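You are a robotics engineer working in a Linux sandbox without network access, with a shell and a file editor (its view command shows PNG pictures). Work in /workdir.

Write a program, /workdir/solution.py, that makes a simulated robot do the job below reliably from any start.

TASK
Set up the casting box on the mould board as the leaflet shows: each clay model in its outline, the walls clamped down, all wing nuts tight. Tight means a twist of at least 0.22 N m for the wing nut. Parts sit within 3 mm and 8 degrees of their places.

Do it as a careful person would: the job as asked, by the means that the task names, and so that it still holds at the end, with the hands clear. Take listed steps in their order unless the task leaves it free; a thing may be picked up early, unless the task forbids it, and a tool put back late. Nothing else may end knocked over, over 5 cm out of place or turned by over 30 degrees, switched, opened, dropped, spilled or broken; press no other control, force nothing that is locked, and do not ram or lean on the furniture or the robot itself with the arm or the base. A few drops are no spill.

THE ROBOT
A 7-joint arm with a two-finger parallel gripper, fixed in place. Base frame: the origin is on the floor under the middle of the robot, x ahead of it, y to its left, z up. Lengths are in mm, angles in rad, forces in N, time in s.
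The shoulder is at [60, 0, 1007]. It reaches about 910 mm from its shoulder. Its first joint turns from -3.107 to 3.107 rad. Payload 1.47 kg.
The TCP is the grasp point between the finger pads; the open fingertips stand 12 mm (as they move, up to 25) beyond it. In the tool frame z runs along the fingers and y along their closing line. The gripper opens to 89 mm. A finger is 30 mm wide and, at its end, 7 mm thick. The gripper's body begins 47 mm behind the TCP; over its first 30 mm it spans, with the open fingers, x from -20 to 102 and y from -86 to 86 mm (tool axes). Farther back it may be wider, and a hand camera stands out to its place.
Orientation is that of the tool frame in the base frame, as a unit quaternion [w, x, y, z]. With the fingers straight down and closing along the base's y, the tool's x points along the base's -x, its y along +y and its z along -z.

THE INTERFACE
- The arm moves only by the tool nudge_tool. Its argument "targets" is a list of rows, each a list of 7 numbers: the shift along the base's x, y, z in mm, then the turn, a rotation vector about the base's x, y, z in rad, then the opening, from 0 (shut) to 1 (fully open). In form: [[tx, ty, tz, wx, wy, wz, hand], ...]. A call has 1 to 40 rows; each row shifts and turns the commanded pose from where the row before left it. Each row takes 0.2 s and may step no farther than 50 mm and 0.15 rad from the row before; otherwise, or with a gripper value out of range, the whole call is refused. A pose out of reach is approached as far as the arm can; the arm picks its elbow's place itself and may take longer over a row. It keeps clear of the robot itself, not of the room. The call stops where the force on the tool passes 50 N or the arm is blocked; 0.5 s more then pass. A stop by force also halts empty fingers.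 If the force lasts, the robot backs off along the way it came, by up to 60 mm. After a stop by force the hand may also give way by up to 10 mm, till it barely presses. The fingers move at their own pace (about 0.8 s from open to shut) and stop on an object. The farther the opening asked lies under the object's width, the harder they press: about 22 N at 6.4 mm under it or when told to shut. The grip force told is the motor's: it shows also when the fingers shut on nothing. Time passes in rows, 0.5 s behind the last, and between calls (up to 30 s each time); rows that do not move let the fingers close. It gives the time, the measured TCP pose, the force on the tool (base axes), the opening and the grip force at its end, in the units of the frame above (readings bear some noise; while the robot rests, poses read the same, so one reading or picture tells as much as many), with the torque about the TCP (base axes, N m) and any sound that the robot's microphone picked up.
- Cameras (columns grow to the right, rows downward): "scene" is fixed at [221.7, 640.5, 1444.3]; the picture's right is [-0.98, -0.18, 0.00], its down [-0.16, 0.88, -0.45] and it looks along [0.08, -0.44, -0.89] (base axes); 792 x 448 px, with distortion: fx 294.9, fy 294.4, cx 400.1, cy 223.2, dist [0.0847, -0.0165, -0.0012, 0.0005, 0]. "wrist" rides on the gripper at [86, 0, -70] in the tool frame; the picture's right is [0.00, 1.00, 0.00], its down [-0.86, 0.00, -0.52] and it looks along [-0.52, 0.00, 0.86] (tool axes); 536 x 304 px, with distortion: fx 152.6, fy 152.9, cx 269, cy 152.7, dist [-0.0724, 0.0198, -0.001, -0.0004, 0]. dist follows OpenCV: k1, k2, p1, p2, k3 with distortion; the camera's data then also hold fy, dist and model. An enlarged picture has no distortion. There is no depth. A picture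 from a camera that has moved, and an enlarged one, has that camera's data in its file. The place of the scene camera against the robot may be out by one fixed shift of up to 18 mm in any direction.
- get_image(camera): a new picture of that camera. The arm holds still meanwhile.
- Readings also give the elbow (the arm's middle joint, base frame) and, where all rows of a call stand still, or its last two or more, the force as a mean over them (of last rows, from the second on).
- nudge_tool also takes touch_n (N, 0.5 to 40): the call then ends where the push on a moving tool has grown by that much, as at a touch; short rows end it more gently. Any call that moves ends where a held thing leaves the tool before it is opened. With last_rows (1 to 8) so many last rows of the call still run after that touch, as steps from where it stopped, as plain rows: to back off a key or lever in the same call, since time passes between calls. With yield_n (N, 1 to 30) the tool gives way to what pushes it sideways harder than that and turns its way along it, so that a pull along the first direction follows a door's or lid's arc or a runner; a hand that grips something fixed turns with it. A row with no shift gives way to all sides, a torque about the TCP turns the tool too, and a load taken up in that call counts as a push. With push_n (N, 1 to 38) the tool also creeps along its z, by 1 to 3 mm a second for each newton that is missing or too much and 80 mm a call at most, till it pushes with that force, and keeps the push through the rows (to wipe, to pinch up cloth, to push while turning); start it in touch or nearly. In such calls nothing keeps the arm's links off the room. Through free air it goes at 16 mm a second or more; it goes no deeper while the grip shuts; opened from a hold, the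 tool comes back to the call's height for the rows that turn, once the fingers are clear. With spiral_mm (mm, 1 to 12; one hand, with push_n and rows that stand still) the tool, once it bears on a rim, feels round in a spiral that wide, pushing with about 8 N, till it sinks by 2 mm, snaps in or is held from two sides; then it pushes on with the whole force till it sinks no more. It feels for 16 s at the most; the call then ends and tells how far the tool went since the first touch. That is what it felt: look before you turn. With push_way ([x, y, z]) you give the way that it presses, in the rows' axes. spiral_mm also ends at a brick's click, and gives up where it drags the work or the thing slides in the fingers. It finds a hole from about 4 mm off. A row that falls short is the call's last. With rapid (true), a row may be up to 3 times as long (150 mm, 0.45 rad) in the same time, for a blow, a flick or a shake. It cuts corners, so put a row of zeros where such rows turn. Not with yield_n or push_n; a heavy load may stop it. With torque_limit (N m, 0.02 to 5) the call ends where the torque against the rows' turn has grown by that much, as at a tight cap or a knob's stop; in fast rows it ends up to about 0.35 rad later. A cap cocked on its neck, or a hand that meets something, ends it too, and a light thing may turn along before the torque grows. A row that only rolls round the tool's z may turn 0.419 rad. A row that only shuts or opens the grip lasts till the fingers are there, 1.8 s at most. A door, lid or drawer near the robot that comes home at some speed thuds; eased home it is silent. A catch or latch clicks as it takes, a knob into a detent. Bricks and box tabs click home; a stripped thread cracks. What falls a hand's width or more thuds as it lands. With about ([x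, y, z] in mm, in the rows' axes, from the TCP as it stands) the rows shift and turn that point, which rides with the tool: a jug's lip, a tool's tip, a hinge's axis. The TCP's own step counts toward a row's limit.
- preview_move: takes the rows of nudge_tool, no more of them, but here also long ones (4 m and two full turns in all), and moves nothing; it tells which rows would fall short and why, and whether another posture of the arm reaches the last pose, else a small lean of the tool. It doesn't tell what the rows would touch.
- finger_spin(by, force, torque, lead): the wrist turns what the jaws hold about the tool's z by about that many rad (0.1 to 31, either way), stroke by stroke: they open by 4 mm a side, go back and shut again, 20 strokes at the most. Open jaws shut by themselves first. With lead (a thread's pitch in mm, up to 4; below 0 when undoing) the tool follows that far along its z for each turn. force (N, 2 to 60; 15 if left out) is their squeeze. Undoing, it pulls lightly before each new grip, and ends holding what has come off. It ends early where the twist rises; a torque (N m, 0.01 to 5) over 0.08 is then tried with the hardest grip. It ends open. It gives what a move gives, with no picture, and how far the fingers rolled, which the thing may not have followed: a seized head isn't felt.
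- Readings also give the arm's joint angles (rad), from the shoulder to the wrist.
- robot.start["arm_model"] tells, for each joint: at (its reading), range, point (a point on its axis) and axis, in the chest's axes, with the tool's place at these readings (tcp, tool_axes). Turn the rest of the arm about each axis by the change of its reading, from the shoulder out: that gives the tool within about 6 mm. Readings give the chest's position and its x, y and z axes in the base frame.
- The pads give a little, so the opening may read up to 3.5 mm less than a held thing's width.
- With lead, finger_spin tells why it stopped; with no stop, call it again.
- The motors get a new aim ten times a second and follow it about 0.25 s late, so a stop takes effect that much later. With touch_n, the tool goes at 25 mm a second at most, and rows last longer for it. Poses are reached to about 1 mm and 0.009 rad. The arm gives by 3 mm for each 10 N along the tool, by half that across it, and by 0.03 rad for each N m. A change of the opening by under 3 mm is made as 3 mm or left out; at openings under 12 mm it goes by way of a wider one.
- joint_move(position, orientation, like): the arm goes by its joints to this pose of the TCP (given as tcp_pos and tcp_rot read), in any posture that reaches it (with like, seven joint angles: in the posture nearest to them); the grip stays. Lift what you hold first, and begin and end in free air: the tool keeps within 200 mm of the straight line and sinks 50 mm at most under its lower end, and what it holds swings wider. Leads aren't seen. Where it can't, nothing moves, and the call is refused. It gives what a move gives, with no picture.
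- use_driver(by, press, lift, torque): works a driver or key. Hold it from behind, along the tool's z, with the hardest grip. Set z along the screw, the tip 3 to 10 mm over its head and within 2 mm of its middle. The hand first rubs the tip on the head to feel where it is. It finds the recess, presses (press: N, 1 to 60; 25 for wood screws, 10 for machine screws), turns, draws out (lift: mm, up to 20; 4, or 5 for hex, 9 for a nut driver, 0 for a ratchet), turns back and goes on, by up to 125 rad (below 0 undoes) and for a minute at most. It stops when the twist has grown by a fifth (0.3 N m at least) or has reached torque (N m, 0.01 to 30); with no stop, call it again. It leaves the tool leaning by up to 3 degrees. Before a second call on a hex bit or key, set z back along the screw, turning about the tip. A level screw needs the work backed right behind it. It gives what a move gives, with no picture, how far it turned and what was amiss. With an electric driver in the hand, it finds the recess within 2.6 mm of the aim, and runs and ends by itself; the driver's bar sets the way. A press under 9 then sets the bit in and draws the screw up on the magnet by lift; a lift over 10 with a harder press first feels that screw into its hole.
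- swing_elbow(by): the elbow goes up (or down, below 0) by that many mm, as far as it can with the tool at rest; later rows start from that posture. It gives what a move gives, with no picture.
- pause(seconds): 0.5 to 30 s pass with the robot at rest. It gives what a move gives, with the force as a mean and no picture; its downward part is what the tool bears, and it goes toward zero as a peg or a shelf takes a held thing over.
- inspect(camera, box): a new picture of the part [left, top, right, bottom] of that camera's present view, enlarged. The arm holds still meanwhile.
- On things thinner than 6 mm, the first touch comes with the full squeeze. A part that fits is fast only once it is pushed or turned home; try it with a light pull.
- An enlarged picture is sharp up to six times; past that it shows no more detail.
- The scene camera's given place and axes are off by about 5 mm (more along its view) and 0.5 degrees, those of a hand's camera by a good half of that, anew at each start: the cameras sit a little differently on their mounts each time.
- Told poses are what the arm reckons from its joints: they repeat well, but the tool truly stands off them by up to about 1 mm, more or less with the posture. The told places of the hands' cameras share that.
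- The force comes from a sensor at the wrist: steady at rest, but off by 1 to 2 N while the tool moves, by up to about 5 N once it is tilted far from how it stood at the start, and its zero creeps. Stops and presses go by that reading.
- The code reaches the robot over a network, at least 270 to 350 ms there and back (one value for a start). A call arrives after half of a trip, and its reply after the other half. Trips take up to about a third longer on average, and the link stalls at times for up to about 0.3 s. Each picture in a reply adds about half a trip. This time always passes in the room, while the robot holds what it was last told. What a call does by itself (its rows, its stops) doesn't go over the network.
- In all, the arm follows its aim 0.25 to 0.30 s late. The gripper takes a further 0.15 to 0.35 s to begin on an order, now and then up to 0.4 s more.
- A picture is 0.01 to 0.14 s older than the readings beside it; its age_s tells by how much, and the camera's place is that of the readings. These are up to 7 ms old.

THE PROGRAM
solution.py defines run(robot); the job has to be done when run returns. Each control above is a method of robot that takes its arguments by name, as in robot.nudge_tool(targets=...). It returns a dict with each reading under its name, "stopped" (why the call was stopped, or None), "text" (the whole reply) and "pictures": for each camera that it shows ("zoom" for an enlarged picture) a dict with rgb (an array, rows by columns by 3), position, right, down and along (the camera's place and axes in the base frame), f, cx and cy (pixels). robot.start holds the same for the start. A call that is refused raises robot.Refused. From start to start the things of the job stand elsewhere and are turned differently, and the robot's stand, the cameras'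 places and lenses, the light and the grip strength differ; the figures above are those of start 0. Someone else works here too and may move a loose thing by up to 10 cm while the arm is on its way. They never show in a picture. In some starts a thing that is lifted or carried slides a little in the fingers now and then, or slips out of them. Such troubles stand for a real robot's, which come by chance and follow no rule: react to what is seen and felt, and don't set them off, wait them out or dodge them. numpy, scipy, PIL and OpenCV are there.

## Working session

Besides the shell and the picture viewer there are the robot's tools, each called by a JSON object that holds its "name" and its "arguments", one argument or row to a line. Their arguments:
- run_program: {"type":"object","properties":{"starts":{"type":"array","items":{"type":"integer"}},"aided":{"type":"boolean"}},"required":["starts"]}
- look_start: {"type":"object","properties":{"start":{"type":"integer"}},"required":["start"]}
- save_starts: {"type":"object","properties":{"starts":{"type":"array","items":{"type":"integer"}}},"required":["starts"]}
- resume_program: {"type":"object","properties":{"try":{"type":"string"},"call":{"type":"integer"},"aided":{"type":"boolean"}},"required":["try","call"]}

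Start 0 reads:
t: 0.0
tcp_pos: [382.4, 178.5, 1063.7]
tcp_rot: [0.0, 0.0, 1.0, -0.001]
force: [0.0, 0.0, 0.0]
wrist_torque: [0.0, 0.0, 0.0]
finger_gap: 88.7
grip_force: 0.0
joint angles: [1.145, -0.442, -0.51, 2.129, -0.215, 1.407, -2.429]
elbow: [49.0, -87.1, 1290.9]
chest position: [-0.0, -0.1, 1006.9]
chest axes: [[1.0, 0.0, 0.0], [0.0, 1.0, 0.0], [0.0, 0.0, 1.0]]
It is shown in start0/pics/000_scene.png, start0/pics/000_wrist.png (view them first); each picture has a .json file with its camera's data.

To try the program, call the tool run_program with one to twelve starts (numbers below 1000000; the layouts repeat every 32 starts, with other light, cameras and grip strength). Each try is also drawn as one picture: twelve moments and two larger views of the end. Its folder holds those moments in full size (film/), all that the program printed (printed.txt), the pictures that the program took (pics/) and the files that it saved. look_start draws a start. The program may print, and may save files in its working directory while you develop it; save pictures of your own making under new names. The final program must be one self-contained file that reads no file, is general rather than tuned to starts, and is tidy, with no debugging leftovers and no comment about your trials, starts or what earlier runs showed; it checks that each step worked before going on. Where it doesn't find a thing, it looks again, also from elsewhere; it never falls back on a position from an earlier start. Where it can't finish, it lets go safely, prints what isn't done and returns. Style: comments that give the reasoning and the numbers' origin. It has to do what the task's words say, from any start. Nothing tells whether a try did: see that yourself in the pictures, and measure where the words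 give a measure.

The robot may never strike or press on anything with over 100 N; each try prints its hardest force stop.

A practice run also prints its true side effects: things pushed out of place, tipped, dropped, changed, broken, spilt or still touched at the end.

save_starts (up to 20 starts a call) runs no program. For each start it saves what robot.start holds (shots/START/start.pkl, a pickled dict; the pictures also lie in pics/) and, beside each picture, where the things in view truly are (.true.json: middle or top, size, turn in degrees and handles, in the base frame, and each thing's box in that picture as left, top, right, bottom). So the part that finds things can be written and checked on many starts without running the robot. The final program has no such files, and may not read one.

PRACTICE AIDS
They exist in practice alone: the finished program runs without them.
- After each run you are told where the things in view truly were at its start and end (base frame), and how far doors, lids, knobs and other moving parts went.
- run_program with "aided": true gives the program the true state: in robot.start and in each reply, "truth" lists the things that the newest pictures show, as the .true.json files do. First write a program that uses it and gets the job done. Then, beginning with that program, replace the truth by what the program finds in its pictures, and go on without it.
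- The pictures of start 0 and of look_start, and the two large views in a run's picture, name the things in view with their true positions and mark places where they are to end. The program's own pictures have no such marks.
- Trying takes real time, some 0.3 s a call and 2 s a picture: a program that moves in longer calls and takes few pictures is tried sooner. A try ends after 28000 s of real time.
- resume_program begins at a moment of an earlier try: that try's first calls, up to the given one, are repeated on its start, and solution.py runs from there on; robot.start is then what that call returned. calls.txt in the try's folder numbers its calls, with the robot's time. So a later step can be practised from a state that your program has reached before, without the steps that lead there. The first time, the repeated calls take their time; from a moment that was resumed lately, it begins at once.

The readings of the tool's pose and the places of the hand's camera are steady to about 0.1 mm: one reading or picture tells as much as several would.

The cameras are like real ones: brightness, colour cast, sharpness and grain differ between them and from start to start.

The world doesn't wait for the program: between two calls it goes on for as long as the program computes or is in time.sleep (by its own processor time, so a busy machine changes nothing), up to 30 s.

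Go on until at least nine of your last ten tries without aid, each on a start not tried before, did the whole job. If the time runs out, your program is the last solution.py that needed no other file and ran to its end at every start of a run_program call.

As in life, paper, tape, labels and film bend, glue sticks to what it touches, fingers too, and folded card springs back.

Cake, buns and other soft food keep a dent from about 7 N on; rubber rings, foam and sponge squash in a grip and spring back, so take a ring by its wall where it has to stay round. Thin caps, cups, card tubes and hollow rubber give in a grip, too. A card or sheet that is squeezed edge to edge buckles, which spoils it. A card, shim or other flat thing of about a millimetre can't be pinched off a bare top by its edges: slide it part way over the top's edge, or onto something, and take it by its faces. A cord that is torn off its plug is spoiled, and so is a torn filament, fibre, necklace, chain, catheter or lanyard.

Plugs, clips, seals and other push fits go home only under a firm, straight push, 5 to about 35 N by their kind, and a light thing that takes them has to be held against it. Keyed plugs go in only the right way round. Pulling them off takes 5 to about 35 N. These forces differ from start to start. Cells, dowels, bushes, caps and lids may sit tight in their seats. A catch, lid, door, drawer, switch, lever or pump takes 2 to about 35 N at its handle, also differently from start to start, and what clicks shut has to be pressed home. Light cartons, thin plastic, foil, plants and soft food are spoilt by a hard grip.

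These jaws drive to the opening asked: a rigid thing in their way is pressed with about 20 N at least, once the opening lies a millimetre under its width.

```bash
cd /workdir; ls -laR . | head -50; cat start0/pics/*.json; nproc; free -g; python3 -c "import cv2, numpy, scipy; print(cv2.__version__, numpy.__version__, scipy.__version__)"
```

```text
.:
total 16
drwxr-xr-x  4 agent agent 4096 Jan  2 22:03 .
drwxr-xr-x 22 root  root  4096 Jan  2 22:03 ..
drwxr-xr-x  2 agent agent 4096 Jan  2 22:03 pics
drwxr-xr-x  3 agent agent 4096 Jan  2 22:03 start0

./pics:
total 8
drwxr-xr-x 2 agent agent 4096 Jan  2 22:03 .
drwxr-xr-x 4 agent agent 4096 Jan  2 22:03 ..

./start0:
total 12
drwxr-xr-x 3 agent agent 4096 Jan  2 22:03 .
drwxr-xr-x 4 agent agent 4096 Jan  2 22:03 ..
drwxr-xr-x 2 agent agent 4096 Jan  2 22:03 pics

./start0/pics:
total 876
drwxr-xr-x 2 agent agent   4096 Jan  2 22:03 .
drwxr-xr-x 3 agent agent   4096 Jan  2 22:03 ..
-rw-r--r-- 1 agent agent    275 Jan  1  1970 000_scene.json
-rw-r--r-- 1 agent agent 633049 Jan  1  1970 000_scene.png
-rw-r--r-- 1 agent agent    274 Jan  1  1970 000_wrist.json
-rw-r--r-- 1 agent agent 241776 Jan  1  1970 000_wrist.png
{"position": [221.7, 640.5, 1444.3], "right": [-0.9836, -0.1804, 0.0], "down": [-0.1614, 0.8799, -0.447], "along": [0.0806, -0.4397, -0.8945], "f": 294.9, "cx": 400.1, "cy": 223.2, "fy": 294.4, "dist": [0.0847, -0.0165, -0.0012, 0.0005, 0], "model": "radial", "age_s": 0.051}{"position": [295.3, 178.4, 1132.8], "right": [-0.0004, 1.0, -0.0005], "down": [0.8557, 0.0006, 0.5175], "along": [0.5175, -0.0003, -0.8557], "f": 152.6, "cx": 269.0, "cy": 152.7, "fy": 152.9, "dist": [-0.0724, 0.0198, -0.001, -0.0004, 0], "model": "radial", "age_s": 0.027}2
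               total        used        free      shared  buff/cache   available
Mem:               3           0           3           0           0           3
Swap:              0           0           0
4.12.0 2.3.5 1.16.1
```

View /workdir/start0/pics/000_scene.png

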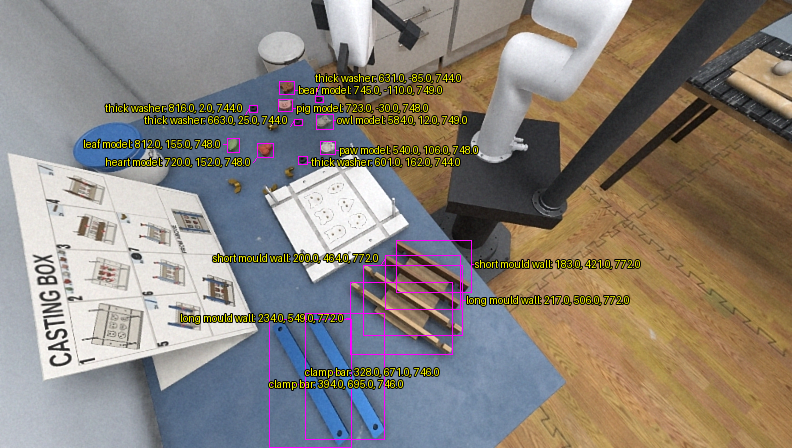

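View /workdir/start0/pics/000_wrist.png

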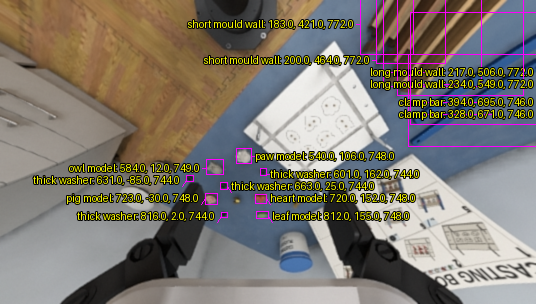

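{"name": "save_starts", "arguments": {
  "starts": [0,1,2,3,4,5,6,7,8,9,10,11,12,13,14,15,16,17,18,19]
}}

```text
shots/0: start.pkl, pics/000_scene.true.json, pics/000_wrist.true.json
shots/1: start.pkl, pics/000_scene.true.json, pics/000_wrist.true.json
shots/2: start.pkl, pics/000_scene.true.json, pics/000_wrist.true.json
shots/3: start.pkl, pics/000_scene.true.json, pics/000_wrist.true.json
shots/4: start.pkl, pics/000_scene.true.json, pics/000_wrist.true.json
shots/5: start.pkl, pics/000_scene.true.json, pics/000_wrist.true.json
shots/6: start.pkl, pics/000_scene.true.json, pics/000_wrist.true.json
shots/7: start.pkl, pics/000_scene.true.json, pics/000_wrist.true.json
shots/8: start.pkl, pics/000_scene.true.json, pics/000_wrist.true.json
shots/9: start.pkl, pics/000_scene.true.json, pics/000_wrist.true.json
shots/10: start.pkl, pics/000_scene.true.json, pics/000_wrist.true.json
shots/11: start.pkl, pics/000_scene.true.json, pics/000_wrist.true.json
shots/12: start.pkl, pics/000_scene.true.json, pics/000_wrist.true.json
shots/13: start.pkl, pics/000_scene.true.json, pics/000_wrist.true.json
shots/14: start.pkl, pics/000_scene.true.json, pics/000_wrist.true.json
shots/15: start.pkl, pics/000_scene.true.json, pics/000_wrist.true.json
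shots/16: start.pkl, pics/000_scene.true.json, pics/000_wrist.true.json
shots/17: start.pkl, pics/000_scene.true.json, pics/000_wrist.true.json
shots/18: start.pkl, pics/000_scene.true.json, pics/000_wrist.true.json
shots/19: start.pkl, pics/000_scene.true.json, pics/000_wrist.true.json
```

```bash
cd /workdir; cat > solution.py <<'E'
def run(robot):
    print(robot.start.keys())
    for k,v in robot.start.items():
        if k!='pictures': print(k, v)
    for box in ([0,140,270,400],[20,270,150,390],[80,230,230,330],[20,160,170,260],[130,190,260,320],[250,150,420,290],[210,70,350,200],[330,220,490,370]):
        r=robot.inspect(camera='scene', box=box)
        print(r['text'])
        print({k:(v if k!='rgb' else v.shape) for k,v in r['pictures']['zoom'].items()})
E
```

```text
(no output)
```

{"name": "run_program", "arguments": {
  "starts": [0],
  "aided": true
}}

```text
start 0: the program ran to its end; ended at 4 s after 8 calls; force stops 0; side effects: none; picture: runs/002_start0/film.png
truly, at the start (base frame, mm): owl model middle [584.0, 12.0, 749.0], turned 142.0 degrees; bear model middle [745.0, -110.0, 749.0], turned -47.0 degrees; pig model middle [723.0, -30.0, 748.0], turned -159.0 degrees; paw model middle [540.0, 106.0, 748.0], turned 149.0 degrees; heart model middle [720.0, 152.0, 748.0], turned 90.0 degrees; leaf model middle [812.0, 155.0, 748.0], turned 11.0 degrees; long mould wall middle [217.0, 506.0, 772.0], turned -22.0 degrees; short mould wall middle [183.0, 421.0, 772.0], turned -22.0 degrees; clamp bar middle [394.0, 695.0, 746.0], turned -40.0 degrees; long mould wall middle [234.0, 549.0, 772.0], turned -22.0 degrees; short mould wall middle [200.0, 464.0, 772.0], turned -22.0 degrees; clamp bar middle [328.0,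 671.0, 746.0], turned -42.0 degrees; thick washer middle [601.0, 162.0, 744.0], turned -74.0 degrees; thick washer middle [631.0, -85.0, 744.0], turned 66.0 degrees; thick washer middle [663.0, 25.0, 744.0], turned -113.0 degrees; thick washer middle [816.0, 2.0, 744.0], turned -112.0 degrees
truly, at the end (base frame, mm): owl model middle [584.0, 12.0, 749.0], turned 142.0 degrees; bear model middle [745.0, -110.0, 749.0], turned -47.0 degrees; pig model middle [723.0, -30.0, 748.0], turned -159.0 degrees; paw model middle [540.0, 106.0, 748.0], turned 149.0 degrees; heart model middle [720.0, 152.0, 748.0], turned 90.0 degrees; leaf model middle [812.0, 155.0, 748.0], turned 11.0 degrees; long mould wall middle [217.0, 506.0, 772.0], turned -22.0 degrees; short mould wall middle [183.0, 421.0, 772.0], turned -22.0 degrees; clamp bar middle [394.0, 695.0, 746.0], turned -40.0 degrees; long mould wall middle [234.0, 549.0, 772.0], turned -22.0 degrees; short mould wall middle [200.0, 464.0, 772.0], turned -22.0 degrees; clamp bar middle [328.0, 671.0, 746.0], turned -42.0 degrees; thick washer middle [601.0, 162.0, 744.0], turned -74.0 degrees; thick washer middle [631.0, -85.0, 744.0], turned 66.0 degrees; thick washer middle [663.0, 25.0, 744.0], turned -113.0 degrees; thick washer middle [816.0, 2.0, 744.0], turned -112.0 degrees
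[[-1.0, 0.0002, -0.0005], [0.0002, 1.0, -0.0009], [0.0005, -0.0009, -1.0]]}
1.77 times; it has an f, cx and cy of its own
{'position': array([ 221.7,  640.5, 1444.3]), 'right': array([-0.9836, -0.1804,  0.    ]), 'down': array([-0.1614,  0.8799, -0.447 ]), 'along': array([ 0.0806, -0.4397, -0.8945]), 'f': 522.5, 'cx': 681.8, 'cy': 144.2, 'age_s': 0.047, 'rgb': (447, 792, 3)}
3.92 times; it has an f, cx and cy of its own
{'position': array([ 221.7,  640.5, 1444.3]), 'right': array([-0.9836, -0.1804,  0.    ]), 'down': array([-0.1614,  0.8799, -0.447 ]), 'along': array([ 0.0806, -0.4397, -0.8945]), 'f': 1156.5, 'cx': 1509.5, 'cy': -171.1, 'age_s': 0.049, 'rgb': (447, 792, 3)}
4.61 times; it has an f, cx and cy of its own
{'position': array([ 221.7,  640.5, 1444.3]), 'right': array([-0.9836, -0.1804,  0.    ]), 'down': array([-0.1614,  0.8799, -0.447 ]), 'along': array([ 0.0806, -0.4397, -0.8945]), 'f': 1359.2, 'cx': 1466.2, 'cy': -31.2, 'age_s': 0.034, 'rgb': (447, 792, 3)}
4.66 times; it has an f, cx and cy of its own
{'position': array([ 221.7,  640.5, 1444.3]), 'right': array([-0.9836, -0.1804,  0.    ]), 'down': array([-0.1614,  0.8799, -0.447 ]), 'along': array([ 0.0806, -0.4397, -0.8945]), 'f': 1374.6, 'cx': 1725.8, 'cy': 281.3, 'age_s': 0.029, 'rgb': (447, 792, 3)}
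3.51 times; it has an f, cx and cy of its own
{'position': array([ 221.7,  640.5, 1444.3]), 'right': array([-0.9836, -0.1804,  0.    ]), 'down': array([-0.1614,  0.8799, -0.447 ]), 'along': array([ 0.0806, -0.4397, -0.8945]), 'f': 1035.3, 'cx': 1086.0, 'cy': 114.3, 'age_s': 0.037, 'rgb': (447, 792, 3)}
3.20 times; it has an f, cx and cy of its own
{'position': array([ 221.7,  640.5, 1444.3]), 'right': array([-0.9836, -0.1804,  0.    ]), 'down': array([-0.1614,  0.8799, -0.447 ]), 'along': array([ 0.0806, -0.4397, -0.8945]), 'f': 944.9, 'cx': 600.0, 'cy': 233.4, 'age_s': 0.033, 'rgb': (447, 792, 3)}
3.51 times; it has an f, cx and cy of its own
{'position': array([ 221.7,  640.5, 1444.3]), 'right': array([-0.9836, -0.1804,  0.    ]), 'down': array([-0.1614,  0.8799, -0.447 ]), 'along': array([ 0.0806, -0.4397, -0.8945]), 'f': 1035.3, 'cx': 805.8, 'cy': 525.7, 'age_s': 0.048, 'rgb': (447, 792, 3)}
3.03 times; it has an f, cx and cy of its own
{'position': array([ 221.7,  640.5, 1444.3]), 'right': array([-0.9836, -0.1804,  0.    ]), 'down': array([-0.1614,  0.8799, -0.447 ]), 'along': array([ 0.0806, -0.4397, -0.8945]), 'f': 892.8, 'cx': 366.5, 'cy': 9.6, 'age_s': 0.019, 'rgb': (447, 792, 3)}
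```

```bash
cd /workdir; ls runs/* runs/002_start0/*; head -c 5000 runs/002_start0/printed.txt; echo; cat shots/0/pics/000_scene.true.json
```

```text
runs/002_start0/calls.txt
runs/002_start0/film.png
runs/002_start0/printed.txt
runs/002_start0/solution.py

runs/002_start0:
calls.txt
film
film.png
pics
printed.txt
solution.py

runs/002_start0/film:
00_0s.png
01_0s.png
02_0s.png
03_0s.png
04_0s.png
05_0s.png
06_4s.png
07_4s.png
08_4s.png
09_4s.png
10_4s.png
11_4s.png

runs/002_start0/pics:
000_scene.json
000_scene.png
000_wrist.json
000_wrist.png
001_zoom.json
001_zoom.png
002_zoom.json
002_zoom.png
003_zoom.json
003_zoom.png
004_zoom.json
004_zoom.png
005_zoom.json
005_zoom.png
006_zoom.json
006_zoom.png
007_zoom.json
007_zoom.png
008_zoom.json
008_zoom.png
dict_keys(['stopped', 'text', 't', 'tcp_pos', 'tcp_rot', 'force', 'wrist_torque', 'finger_gap', 'grip_force', 'joint angles', 'elbow', 'chest position', 'chest axes', 'truth', 'pictures', 'arm_model'])
stopped None
text t: 0.0
tcp_pos: [382.4, 178.5, 1063.7]
tcp_rot: [0.0, 0.0, 1.0, -0.001]
force: [0.0, 0.0, 0.0]
wrist_torque: [0.0, 0.0, 0.0]
finger_gap: 88.7
grip_force: 0.0
joint angles: [1.145, -0.442, -0.51, 2.129, -0.215, 1.407, -2.429]
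elbow: [49.0, -87.1, 1290.9]
chest position: [-0.0, -0.1, 1006.9]
chest axes: [[1.0, 0.0, 0.0], [0.0, 1.0, 0.0], [0.0, 0.0, 1.0]]
t 0.0
tcp_pos [382.4, 178.5, 1063.7]
tcp_rot [0.0, 0.0, 1.0, -0.001]
force [0.0, 0.0, 0.0]
wrist_torque [0.0, 0.0, 0.0]
finger_gap 88.7
grip_force 0.0
joint angles [1.145, -0.442, -0.51, 2.129, -0.215, 1.407, -2.429]
elbow [49.0, -87.1, 1290.9]
chest position [-0.0, -0.1, 1006.9]
chest axes [[1.0, 0.0, 0.0], [0.0, 1.0, 0.0], [0.0, 0.0, 1.0]]
truth [{'name': 'owl model', 'centre': [584.0, 12.0, 749.0], 'size': [34.0, 46.0, 18.0], 'yaw': 142.0, 'tilt': 0, 'foot_top_z': [740.0, 758.0]}, {'name': 'bear model', 'centre': [745.0, -110.0, 749.0], 'size': [42.0, 40.0, 18.0], 'yaw': -47.0, 'tilt': 0, 'foot_top_z': [740.0, 758.0]}, {'name': 'pig model', 'centre': [723.0, -30.0, 748.0], 'size': [39.0, 38.0, 17.0], 'yaw': -159.0, 'tilt': 0, 'foot_top_z': [740.0, 757.0]}, {'name': 'paw model', 'centre': [540.0, 106.0, 748.0], 'size': [42.0, 42.0, 17.0], 'yaw': 149.0, 'tilt': 0, 'foot_top_z': [740.0, 757.0]}, {'name': 'heart model', 'centre': [720.0, 152.0, 748.0], 'size': [41.0, 38.0, 17.0], 'yaw': 90.0, 'tilt': 0, 'foot_top_z': [740.0, 757.0]}, {'name': 'leaf model', 'centre': [812.0, 155.0, 748.0], 'size': [25.0, 46.0, 16.0], 'yaw': 11.0, 'tilt': 0, 'foot_top_z': [740.0, 756.0]}, {'name': 'long mould wall', 'centre': [217.0, 506.0, 772.0], 'size': [248.0, 9.0, 52.0], 'yaw': -22.0, 'tilt': 0, 'foot_top_z': [746.0, 798.0]}, {'name': 'short mould wall', 'centre': [183.0, 421.0, 772.0], 'size': [192.0, 9.0, 52.0], 'yaw': -22.0, 'tilt': 0, 'foot_top_z': [746.0, 798.0]}, {'name': 'clamp bar', 'centre': [394.0, 695.0, 746.0], 'size': [266.0, 24.0, 12.0], 'yaw': -40.0, 'tilt': 0, 'foot_top_z': [740.0, 752.0]}, {'name': 'long mould wall', 'centre': [234.0, 549.0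, 772.0], 'size': [248.0, 9.0, 52.0], 'yaw': -22.0, 'tilt': 0, 'foot_top_z': [746.0, 798.0]}, {'name': 'short mould wall', 'centre': [200.0, 464.0, 772.0], 'size': [192.0, 9.0, 52.0], 'yaw': -22.0, 'tilt': 0, 'foot_top_z': [746.0, 798.0]}, {'name': 'clamp bar', 'centre': [328.0, 671.0, 746.0], 'size': [266.0, 24.0, 12.0], 'yaw': -42.0, 'tilt': 0, 'foot_top_z': [740.0, 752.0]}, {'name': 'thick washer', 'centre': [601.0, 162.0, 744.0], 'size': [22.0, 22.0, 8.0], 'yaw': -74.0, 'tilt': 0, 'foot_top_z': [740.0, 748.0]}, {'name': 'thick washer', 'centre': [631.0, -85.0, 744.0], 'size': [22.0, 22.0, 8.0], 'yaw': 66.0, 'tilt': 0, 'foot_top_z': [740.0, 748.0]}, {'name': 'thick washer', 'centre': [663.0, 25.0, 744.0], 'size': [22.0, 22.0, 8.0], 'yaw': -113.0, 'tilt': 0, 'foot_top_z': [740.0, 748.0]}, {'name': 'thick washer', 'centre': [816.0, 2.0, 744.0], 'size': [22.0, 22.0, 8.0], 'yaw': -112.0, 'tilt': 0, 'foot_top_z': [740.0, 748.0]}]
arm_model {'at': [1.14459, -0.44192, -0.51051, 2.12948, -0.21433, 1.40761, -2.43002], 'range': [[-3.05433, 3.05433], [-2.02458, 2.05949], [-3.05433, 3.05433], [-0.05236, 3.15905], [-3.05433, 3.05433], [-1.65806, 3.10669], [-3.05433, 3.05433]], 'point': [[60.0, 0.0, 0.0], [60.0, 0.0, 0.0], [8.2, -114.1, 264.9], [48.7, -87.0, 284.4], [324.7, 129.2, 303.4], [324.7, 129.2, 303.4], [382.3, 178.8, 206.4]], 'axis': [[0.0, 0.0, 1.0], [-0.9105, 0.4134, 0.0], [-0.1768, -0.3894, 0.9039], [-0.6119, 0.7629, 0.209], [0.7474, 0.6441, -0.1628], [-0.6529, 0.7574, -0.001], [0.0005, -0.0009, -1.0]], 'slides': [False, False, False, False, False, False, False], 'tcp': [382.4, 178.6, 56.6], 'tool_axes': [[-1.0, 0.0002, -0.0005], [0.0002, 1.0, -0.0009], [0.0005, -0.0009, -1.0]]}
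1.77 times; it has an f, cx and cy of its own
{'position': array([ 221.7,  640.5, 1444.3]), 'right': array([-0.9836, -0.1804,  0.    ]), 'down': array([-0.1614,  0.8799, -0.447 ]), 'along': array([ 0.0806, -0.4397, -0.8945]), 'f': 522.5, 'cx': 681.8, 'cy': 144.2, 'age_s': 0.047, 'rgb': (447, 792, 3)}
3.92 times; it has an f, cx and cy of its own
{'position': array([ 221.7,  640.5, 1444.3]), 'right': array([-0.9836, -0.1804,  0.    ]), 'down': array([-0.1614,  0.8799, -0.447 ]), 'along': array([ 0.0806, -0.4397, -0.8945]), 'f': 1156.5, 'cx': 1509.5, 'cy': -171.1, 'age_s': 0.049, 'rgb': (447, 792, 3)}
4.61 times; it has an f, cx and cy of its own
{'position': array([ 221.7,  640.5, 1444.3]), 'right': array([-0.9836, -0.1804,  0.    ]), 'down': array([-0.1614,  0.8799, -0.447 ]), 'along': array([ 0.0806, -0.4397, -0.8945]), 'f': 1359.2, 'cx': 1466.2, 'cy': -31.2, 'age_s': 0.034, 'rgb': (447, 792, 3)}
4.66 times; it has an f, cx and cy of its own
{'position': array([ 221.7,  640.5, 1444.3]), 'right': array([-0.9836, -0.1804,  0.    ])
{"time_s": 0.0, "things": [{"name": "owl model", "centre": [584.0, 12.0, 749.0], "size": [34.0, 46.0, 18.0], "yaw": 142.0, "tilt": 0, "foot_top_z": [740.0, 758.0], "box": [316, 114, 333, 129]}, {"name": "bear model", "centre": [745.0, -110.0, 749.0], "size": [42.0, 40.0, 18.0], "yaw": -47.0, "tilt": 0, "foot_top_z": [740.0, 758.0], "box": [279, 81, 294, 94]}, {"name": "pig model", "centre": [723.0, -30.0, 748.0], "size": [39.0, 38.0, 17.0], "yaw": -159.0, "tilt": 0, "foot_top_z": [740.0, 757.0], "box": [278, 99, 292, 111]}, {"name": "paw model", "centre": [540.0, 106.0, 748.0], "size": [42.0, 42.0, 17.0], "yaw": 149.0, "tilt": 0, "foot_top_z": [740.0, 757.0], "box": [320, 141, 335, 154]}, {"name": "heart model", "centre": [720.0, 152.0, 748.0],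 "size": [41.0, 38.0, 17.0], "yaw": 90.0, "tilt": 0, "foot_top_z": [740.0, 757.0], "box": [257, 143, 273, 157]}, {"name": "leaf model", "centre": [812.0, 155.0, 748.0], "size": [25.0, 46.0, 16.0], "yaw": 11.0, "tilt": 0, "foot_top_z": [740.0, 756.0], "box": [227, 138, 239, 152]}, {"name": "long mould wall", "centre": [217.0, 506.0, 772.0], "size": [248.0, 9.0, 52.0], "yaw": -22.0, "tilt": 0, "foot_top_z": [746.0, 798.0], "box": [363, 265, 462, 335]}, {"name": "short mould wall", "centre": [183.0, 421.0, 772.0], "size": [192.0, 9.0, 52.0], "yaw": -22.0, "tilt": 0, "foot_top_z": [746.0, 798.0], "box": [396, 240, 471, 292]}, {"name": "clamp bar", "centre": [394.0, 695.0, 746.0], "size": [266.0, 24.0, 12.0], "yaw": -40.0, "tilt": 0, "foot_top_z": [740.0, 752.0], "box": [269, 319, 351, 447]}, {"name": "long mould wall", "centre": [234.0, 549.0, 772.0], "size": [248.0, 9.0, 52.0], "yaw": -22.0, "tilt": 0, "foot_top_z": [746.0, 798.0], "box": [350, 282, 452, 354]}, {"name": "short mould wall", "centre": [200.0, 464.0, 772.0], "size": [192.0, 9.0, 52.0], "yaw": -22.0, "tilt": 0, "foot_top_z": [746.0, 798.0], "box": [385, 255, 460, 309]}, {"name": "clamp bar", "centre": [328.0, 671.0, 746.0], "size": [266.0, 24.0, 12.0], "yaw": -42.0, "tilt": 0, "foot_top_z": [740.0, 752.0], "box": [305, 313, 384, 439]}, {"name": "thick washer", "centre": [601.0, 162.0, 744.0], "size": [22.0, 22.0, 8.0], "yaw": -74.0, "tilt": 0, "foot_top_z": [740.0, 748.0], "box": [298, 156, 307, 164]}, {"name": "thick washer", "centre": [631.0, -85.0, 744.0], "size": [22.0, 22.0, 8.0], "yaw": 66.0, "tilt": 0, "foot_top_z": [740.0, 748.0], "box": [315, 96, 323, 102]}, {"name": "thick washer", "centre": [663.0, 25.0, 744.0], "size": [22.0, 22.0, 8.0], "yaw": -113.0, "tilt": 0, "foot_top_z": [740.0, 748.0], "box":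 [294, 119, 302, 125]}, {"name": "thick washer", "centre": [816.0, 2.0, 744.0], "size": [22.0, 22.0, 8.0], "yaw": -112.0, "tilt": 0, "foot_top_z": [740.0, 748.0], "box": [249, 105, 257, 112]}]}
```

View /workdir/runs/002_start0/pics/001_zoom.png

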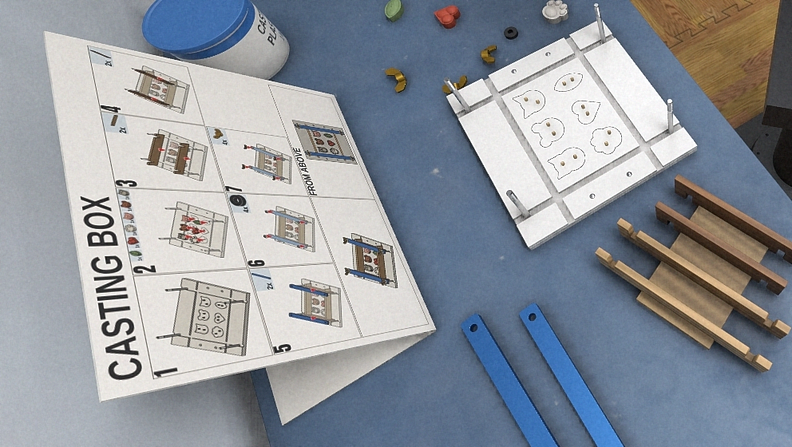

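View /workdir/runs/002_start0/pics/002_zoom.png

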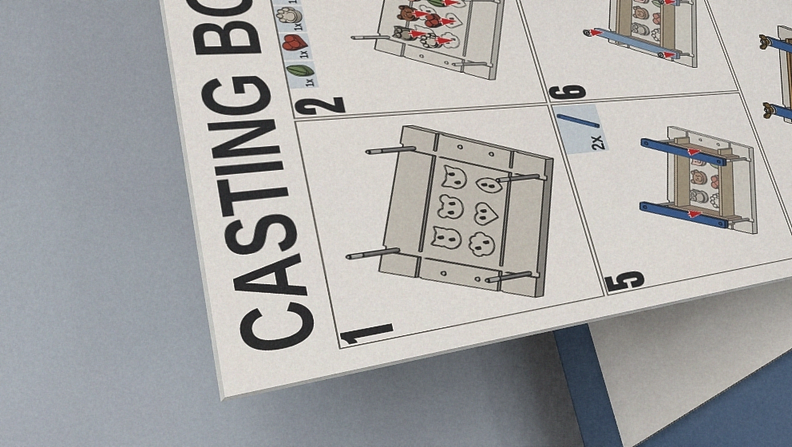

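View /workdir/runs/002_start0/pics/006_zoom.png

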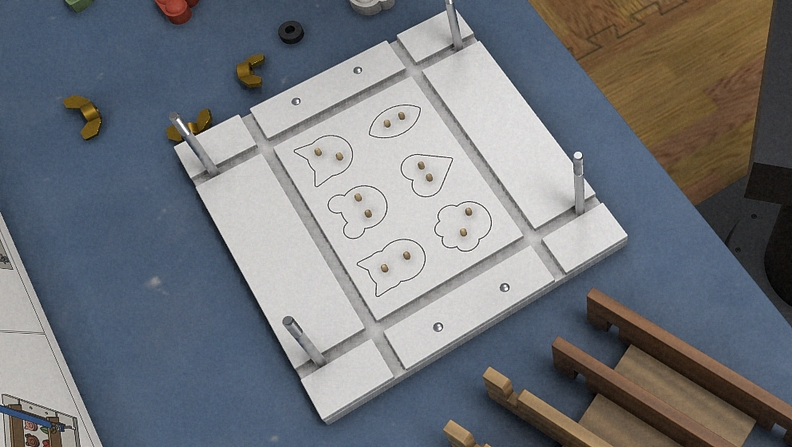

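View /workdir/runs/002_start0/pics/007_zoom.png

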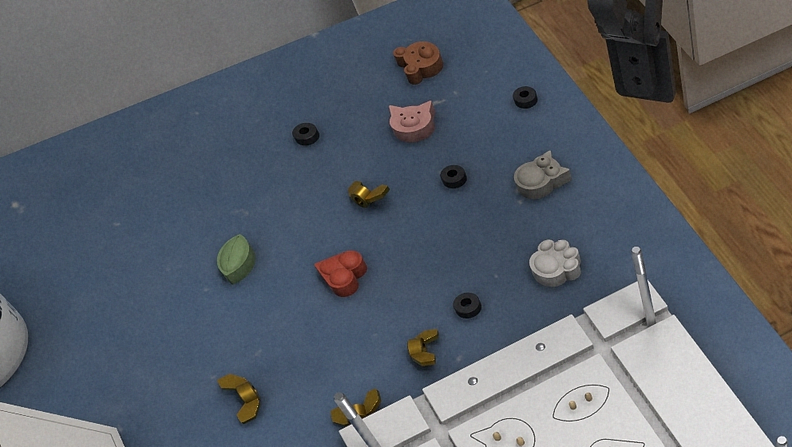

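View /workdir/runs/002_start0/pics/008_zoom.png

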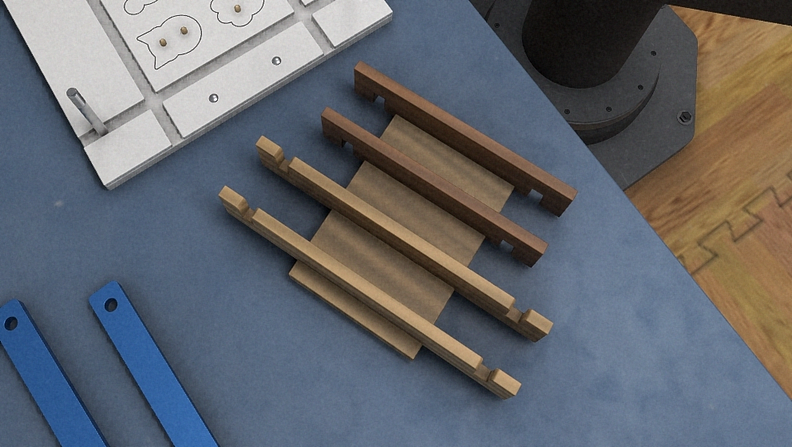

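View /workdir/runs/002_start0/film.png

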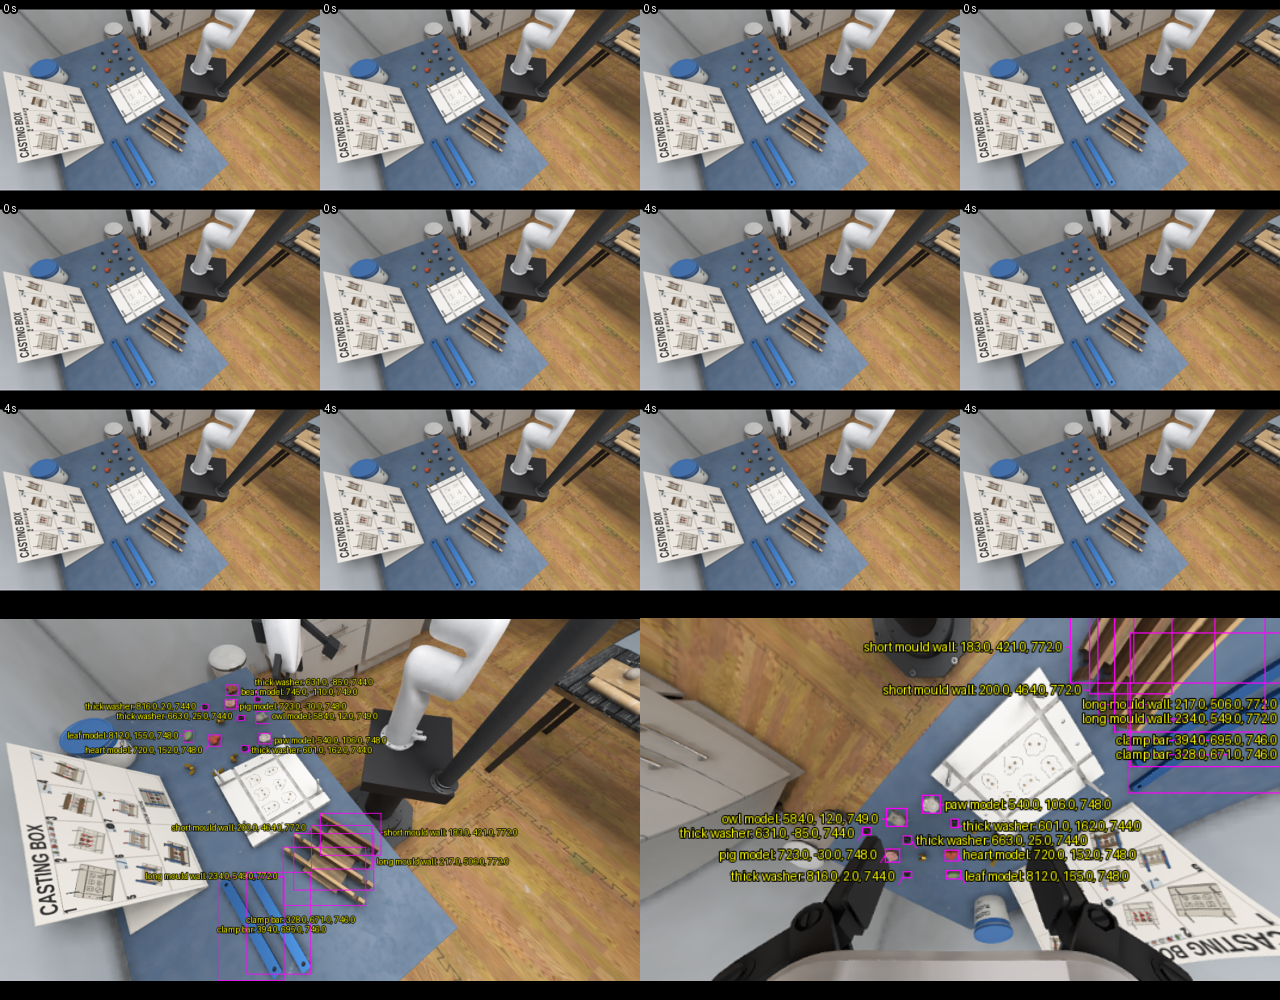

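```bash
cd /workdir; cat > mont.py <<'E'
import sys,cv2,numpy as np
def mont(files,out,cols,scale=1.0,labels=None):
    ims=[cv2.imread(f) if isinstance(f,str) else f for f in files]
    ims=[cv2.resize(i,None,fx=scale,fy=scale,interpolation=cv2.INTER_AREA if scale<1 else cv2.INTER_CUBIC) for i in ims]
    h=max(i.shape[0] for i in ims);w=max(i.shape[1] for i in ims)
    rows=(len(ims)+cols-1)//cols
    M=np.zeros((rows*h,cols*w,3),np.uint8)
    for k,i in enumerate(ims):
        if i.ndim==2:i=cv2.cvtColor(i,cv2.COLOR_GRAY2BGR)
        M[k//cols*h:k//cols*h+i.shape[0],k%cols*w:k%cols*w+i.shape[1]]=i
        if labels: cv2.putText(M,str(labels[k]),(k%cols*w+4,k//cols*h+16),0,0.55,(0,255,255),2)
    cv2.imwrite(out,M)
if __name__=='__main__':
    mont(sys.argv[4:],sys.argv[1],int(sys.argv[2]),float(sys.argv[3]),labels=[f.split('/')[-1][:8] for f in sys.argv[4:]])
E
ls shots/1/pics
python3 -c "
from mont import *
mont([f'shots/{i}/pics/000_scene.png' for i in range(1,7)],'pics/m1.png',2,1,labels=list(range(1,7)))
mont([f'shots/{i}/pics/000_scene.png' for i in range(7,13)],'pics/m2.png',2,1,labels=list(range(7,13)))
mont([f'shots/{i}/pics/000_scene.png' for i in range(13,20)],'pics/m3.png',2,1,labels=list(range(13,20)))
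"
```

```text
000_scene.json
000_scene.png
000_scene.true.json
000_wrist.json
000_wrist.png
000_wrist.true.json
```

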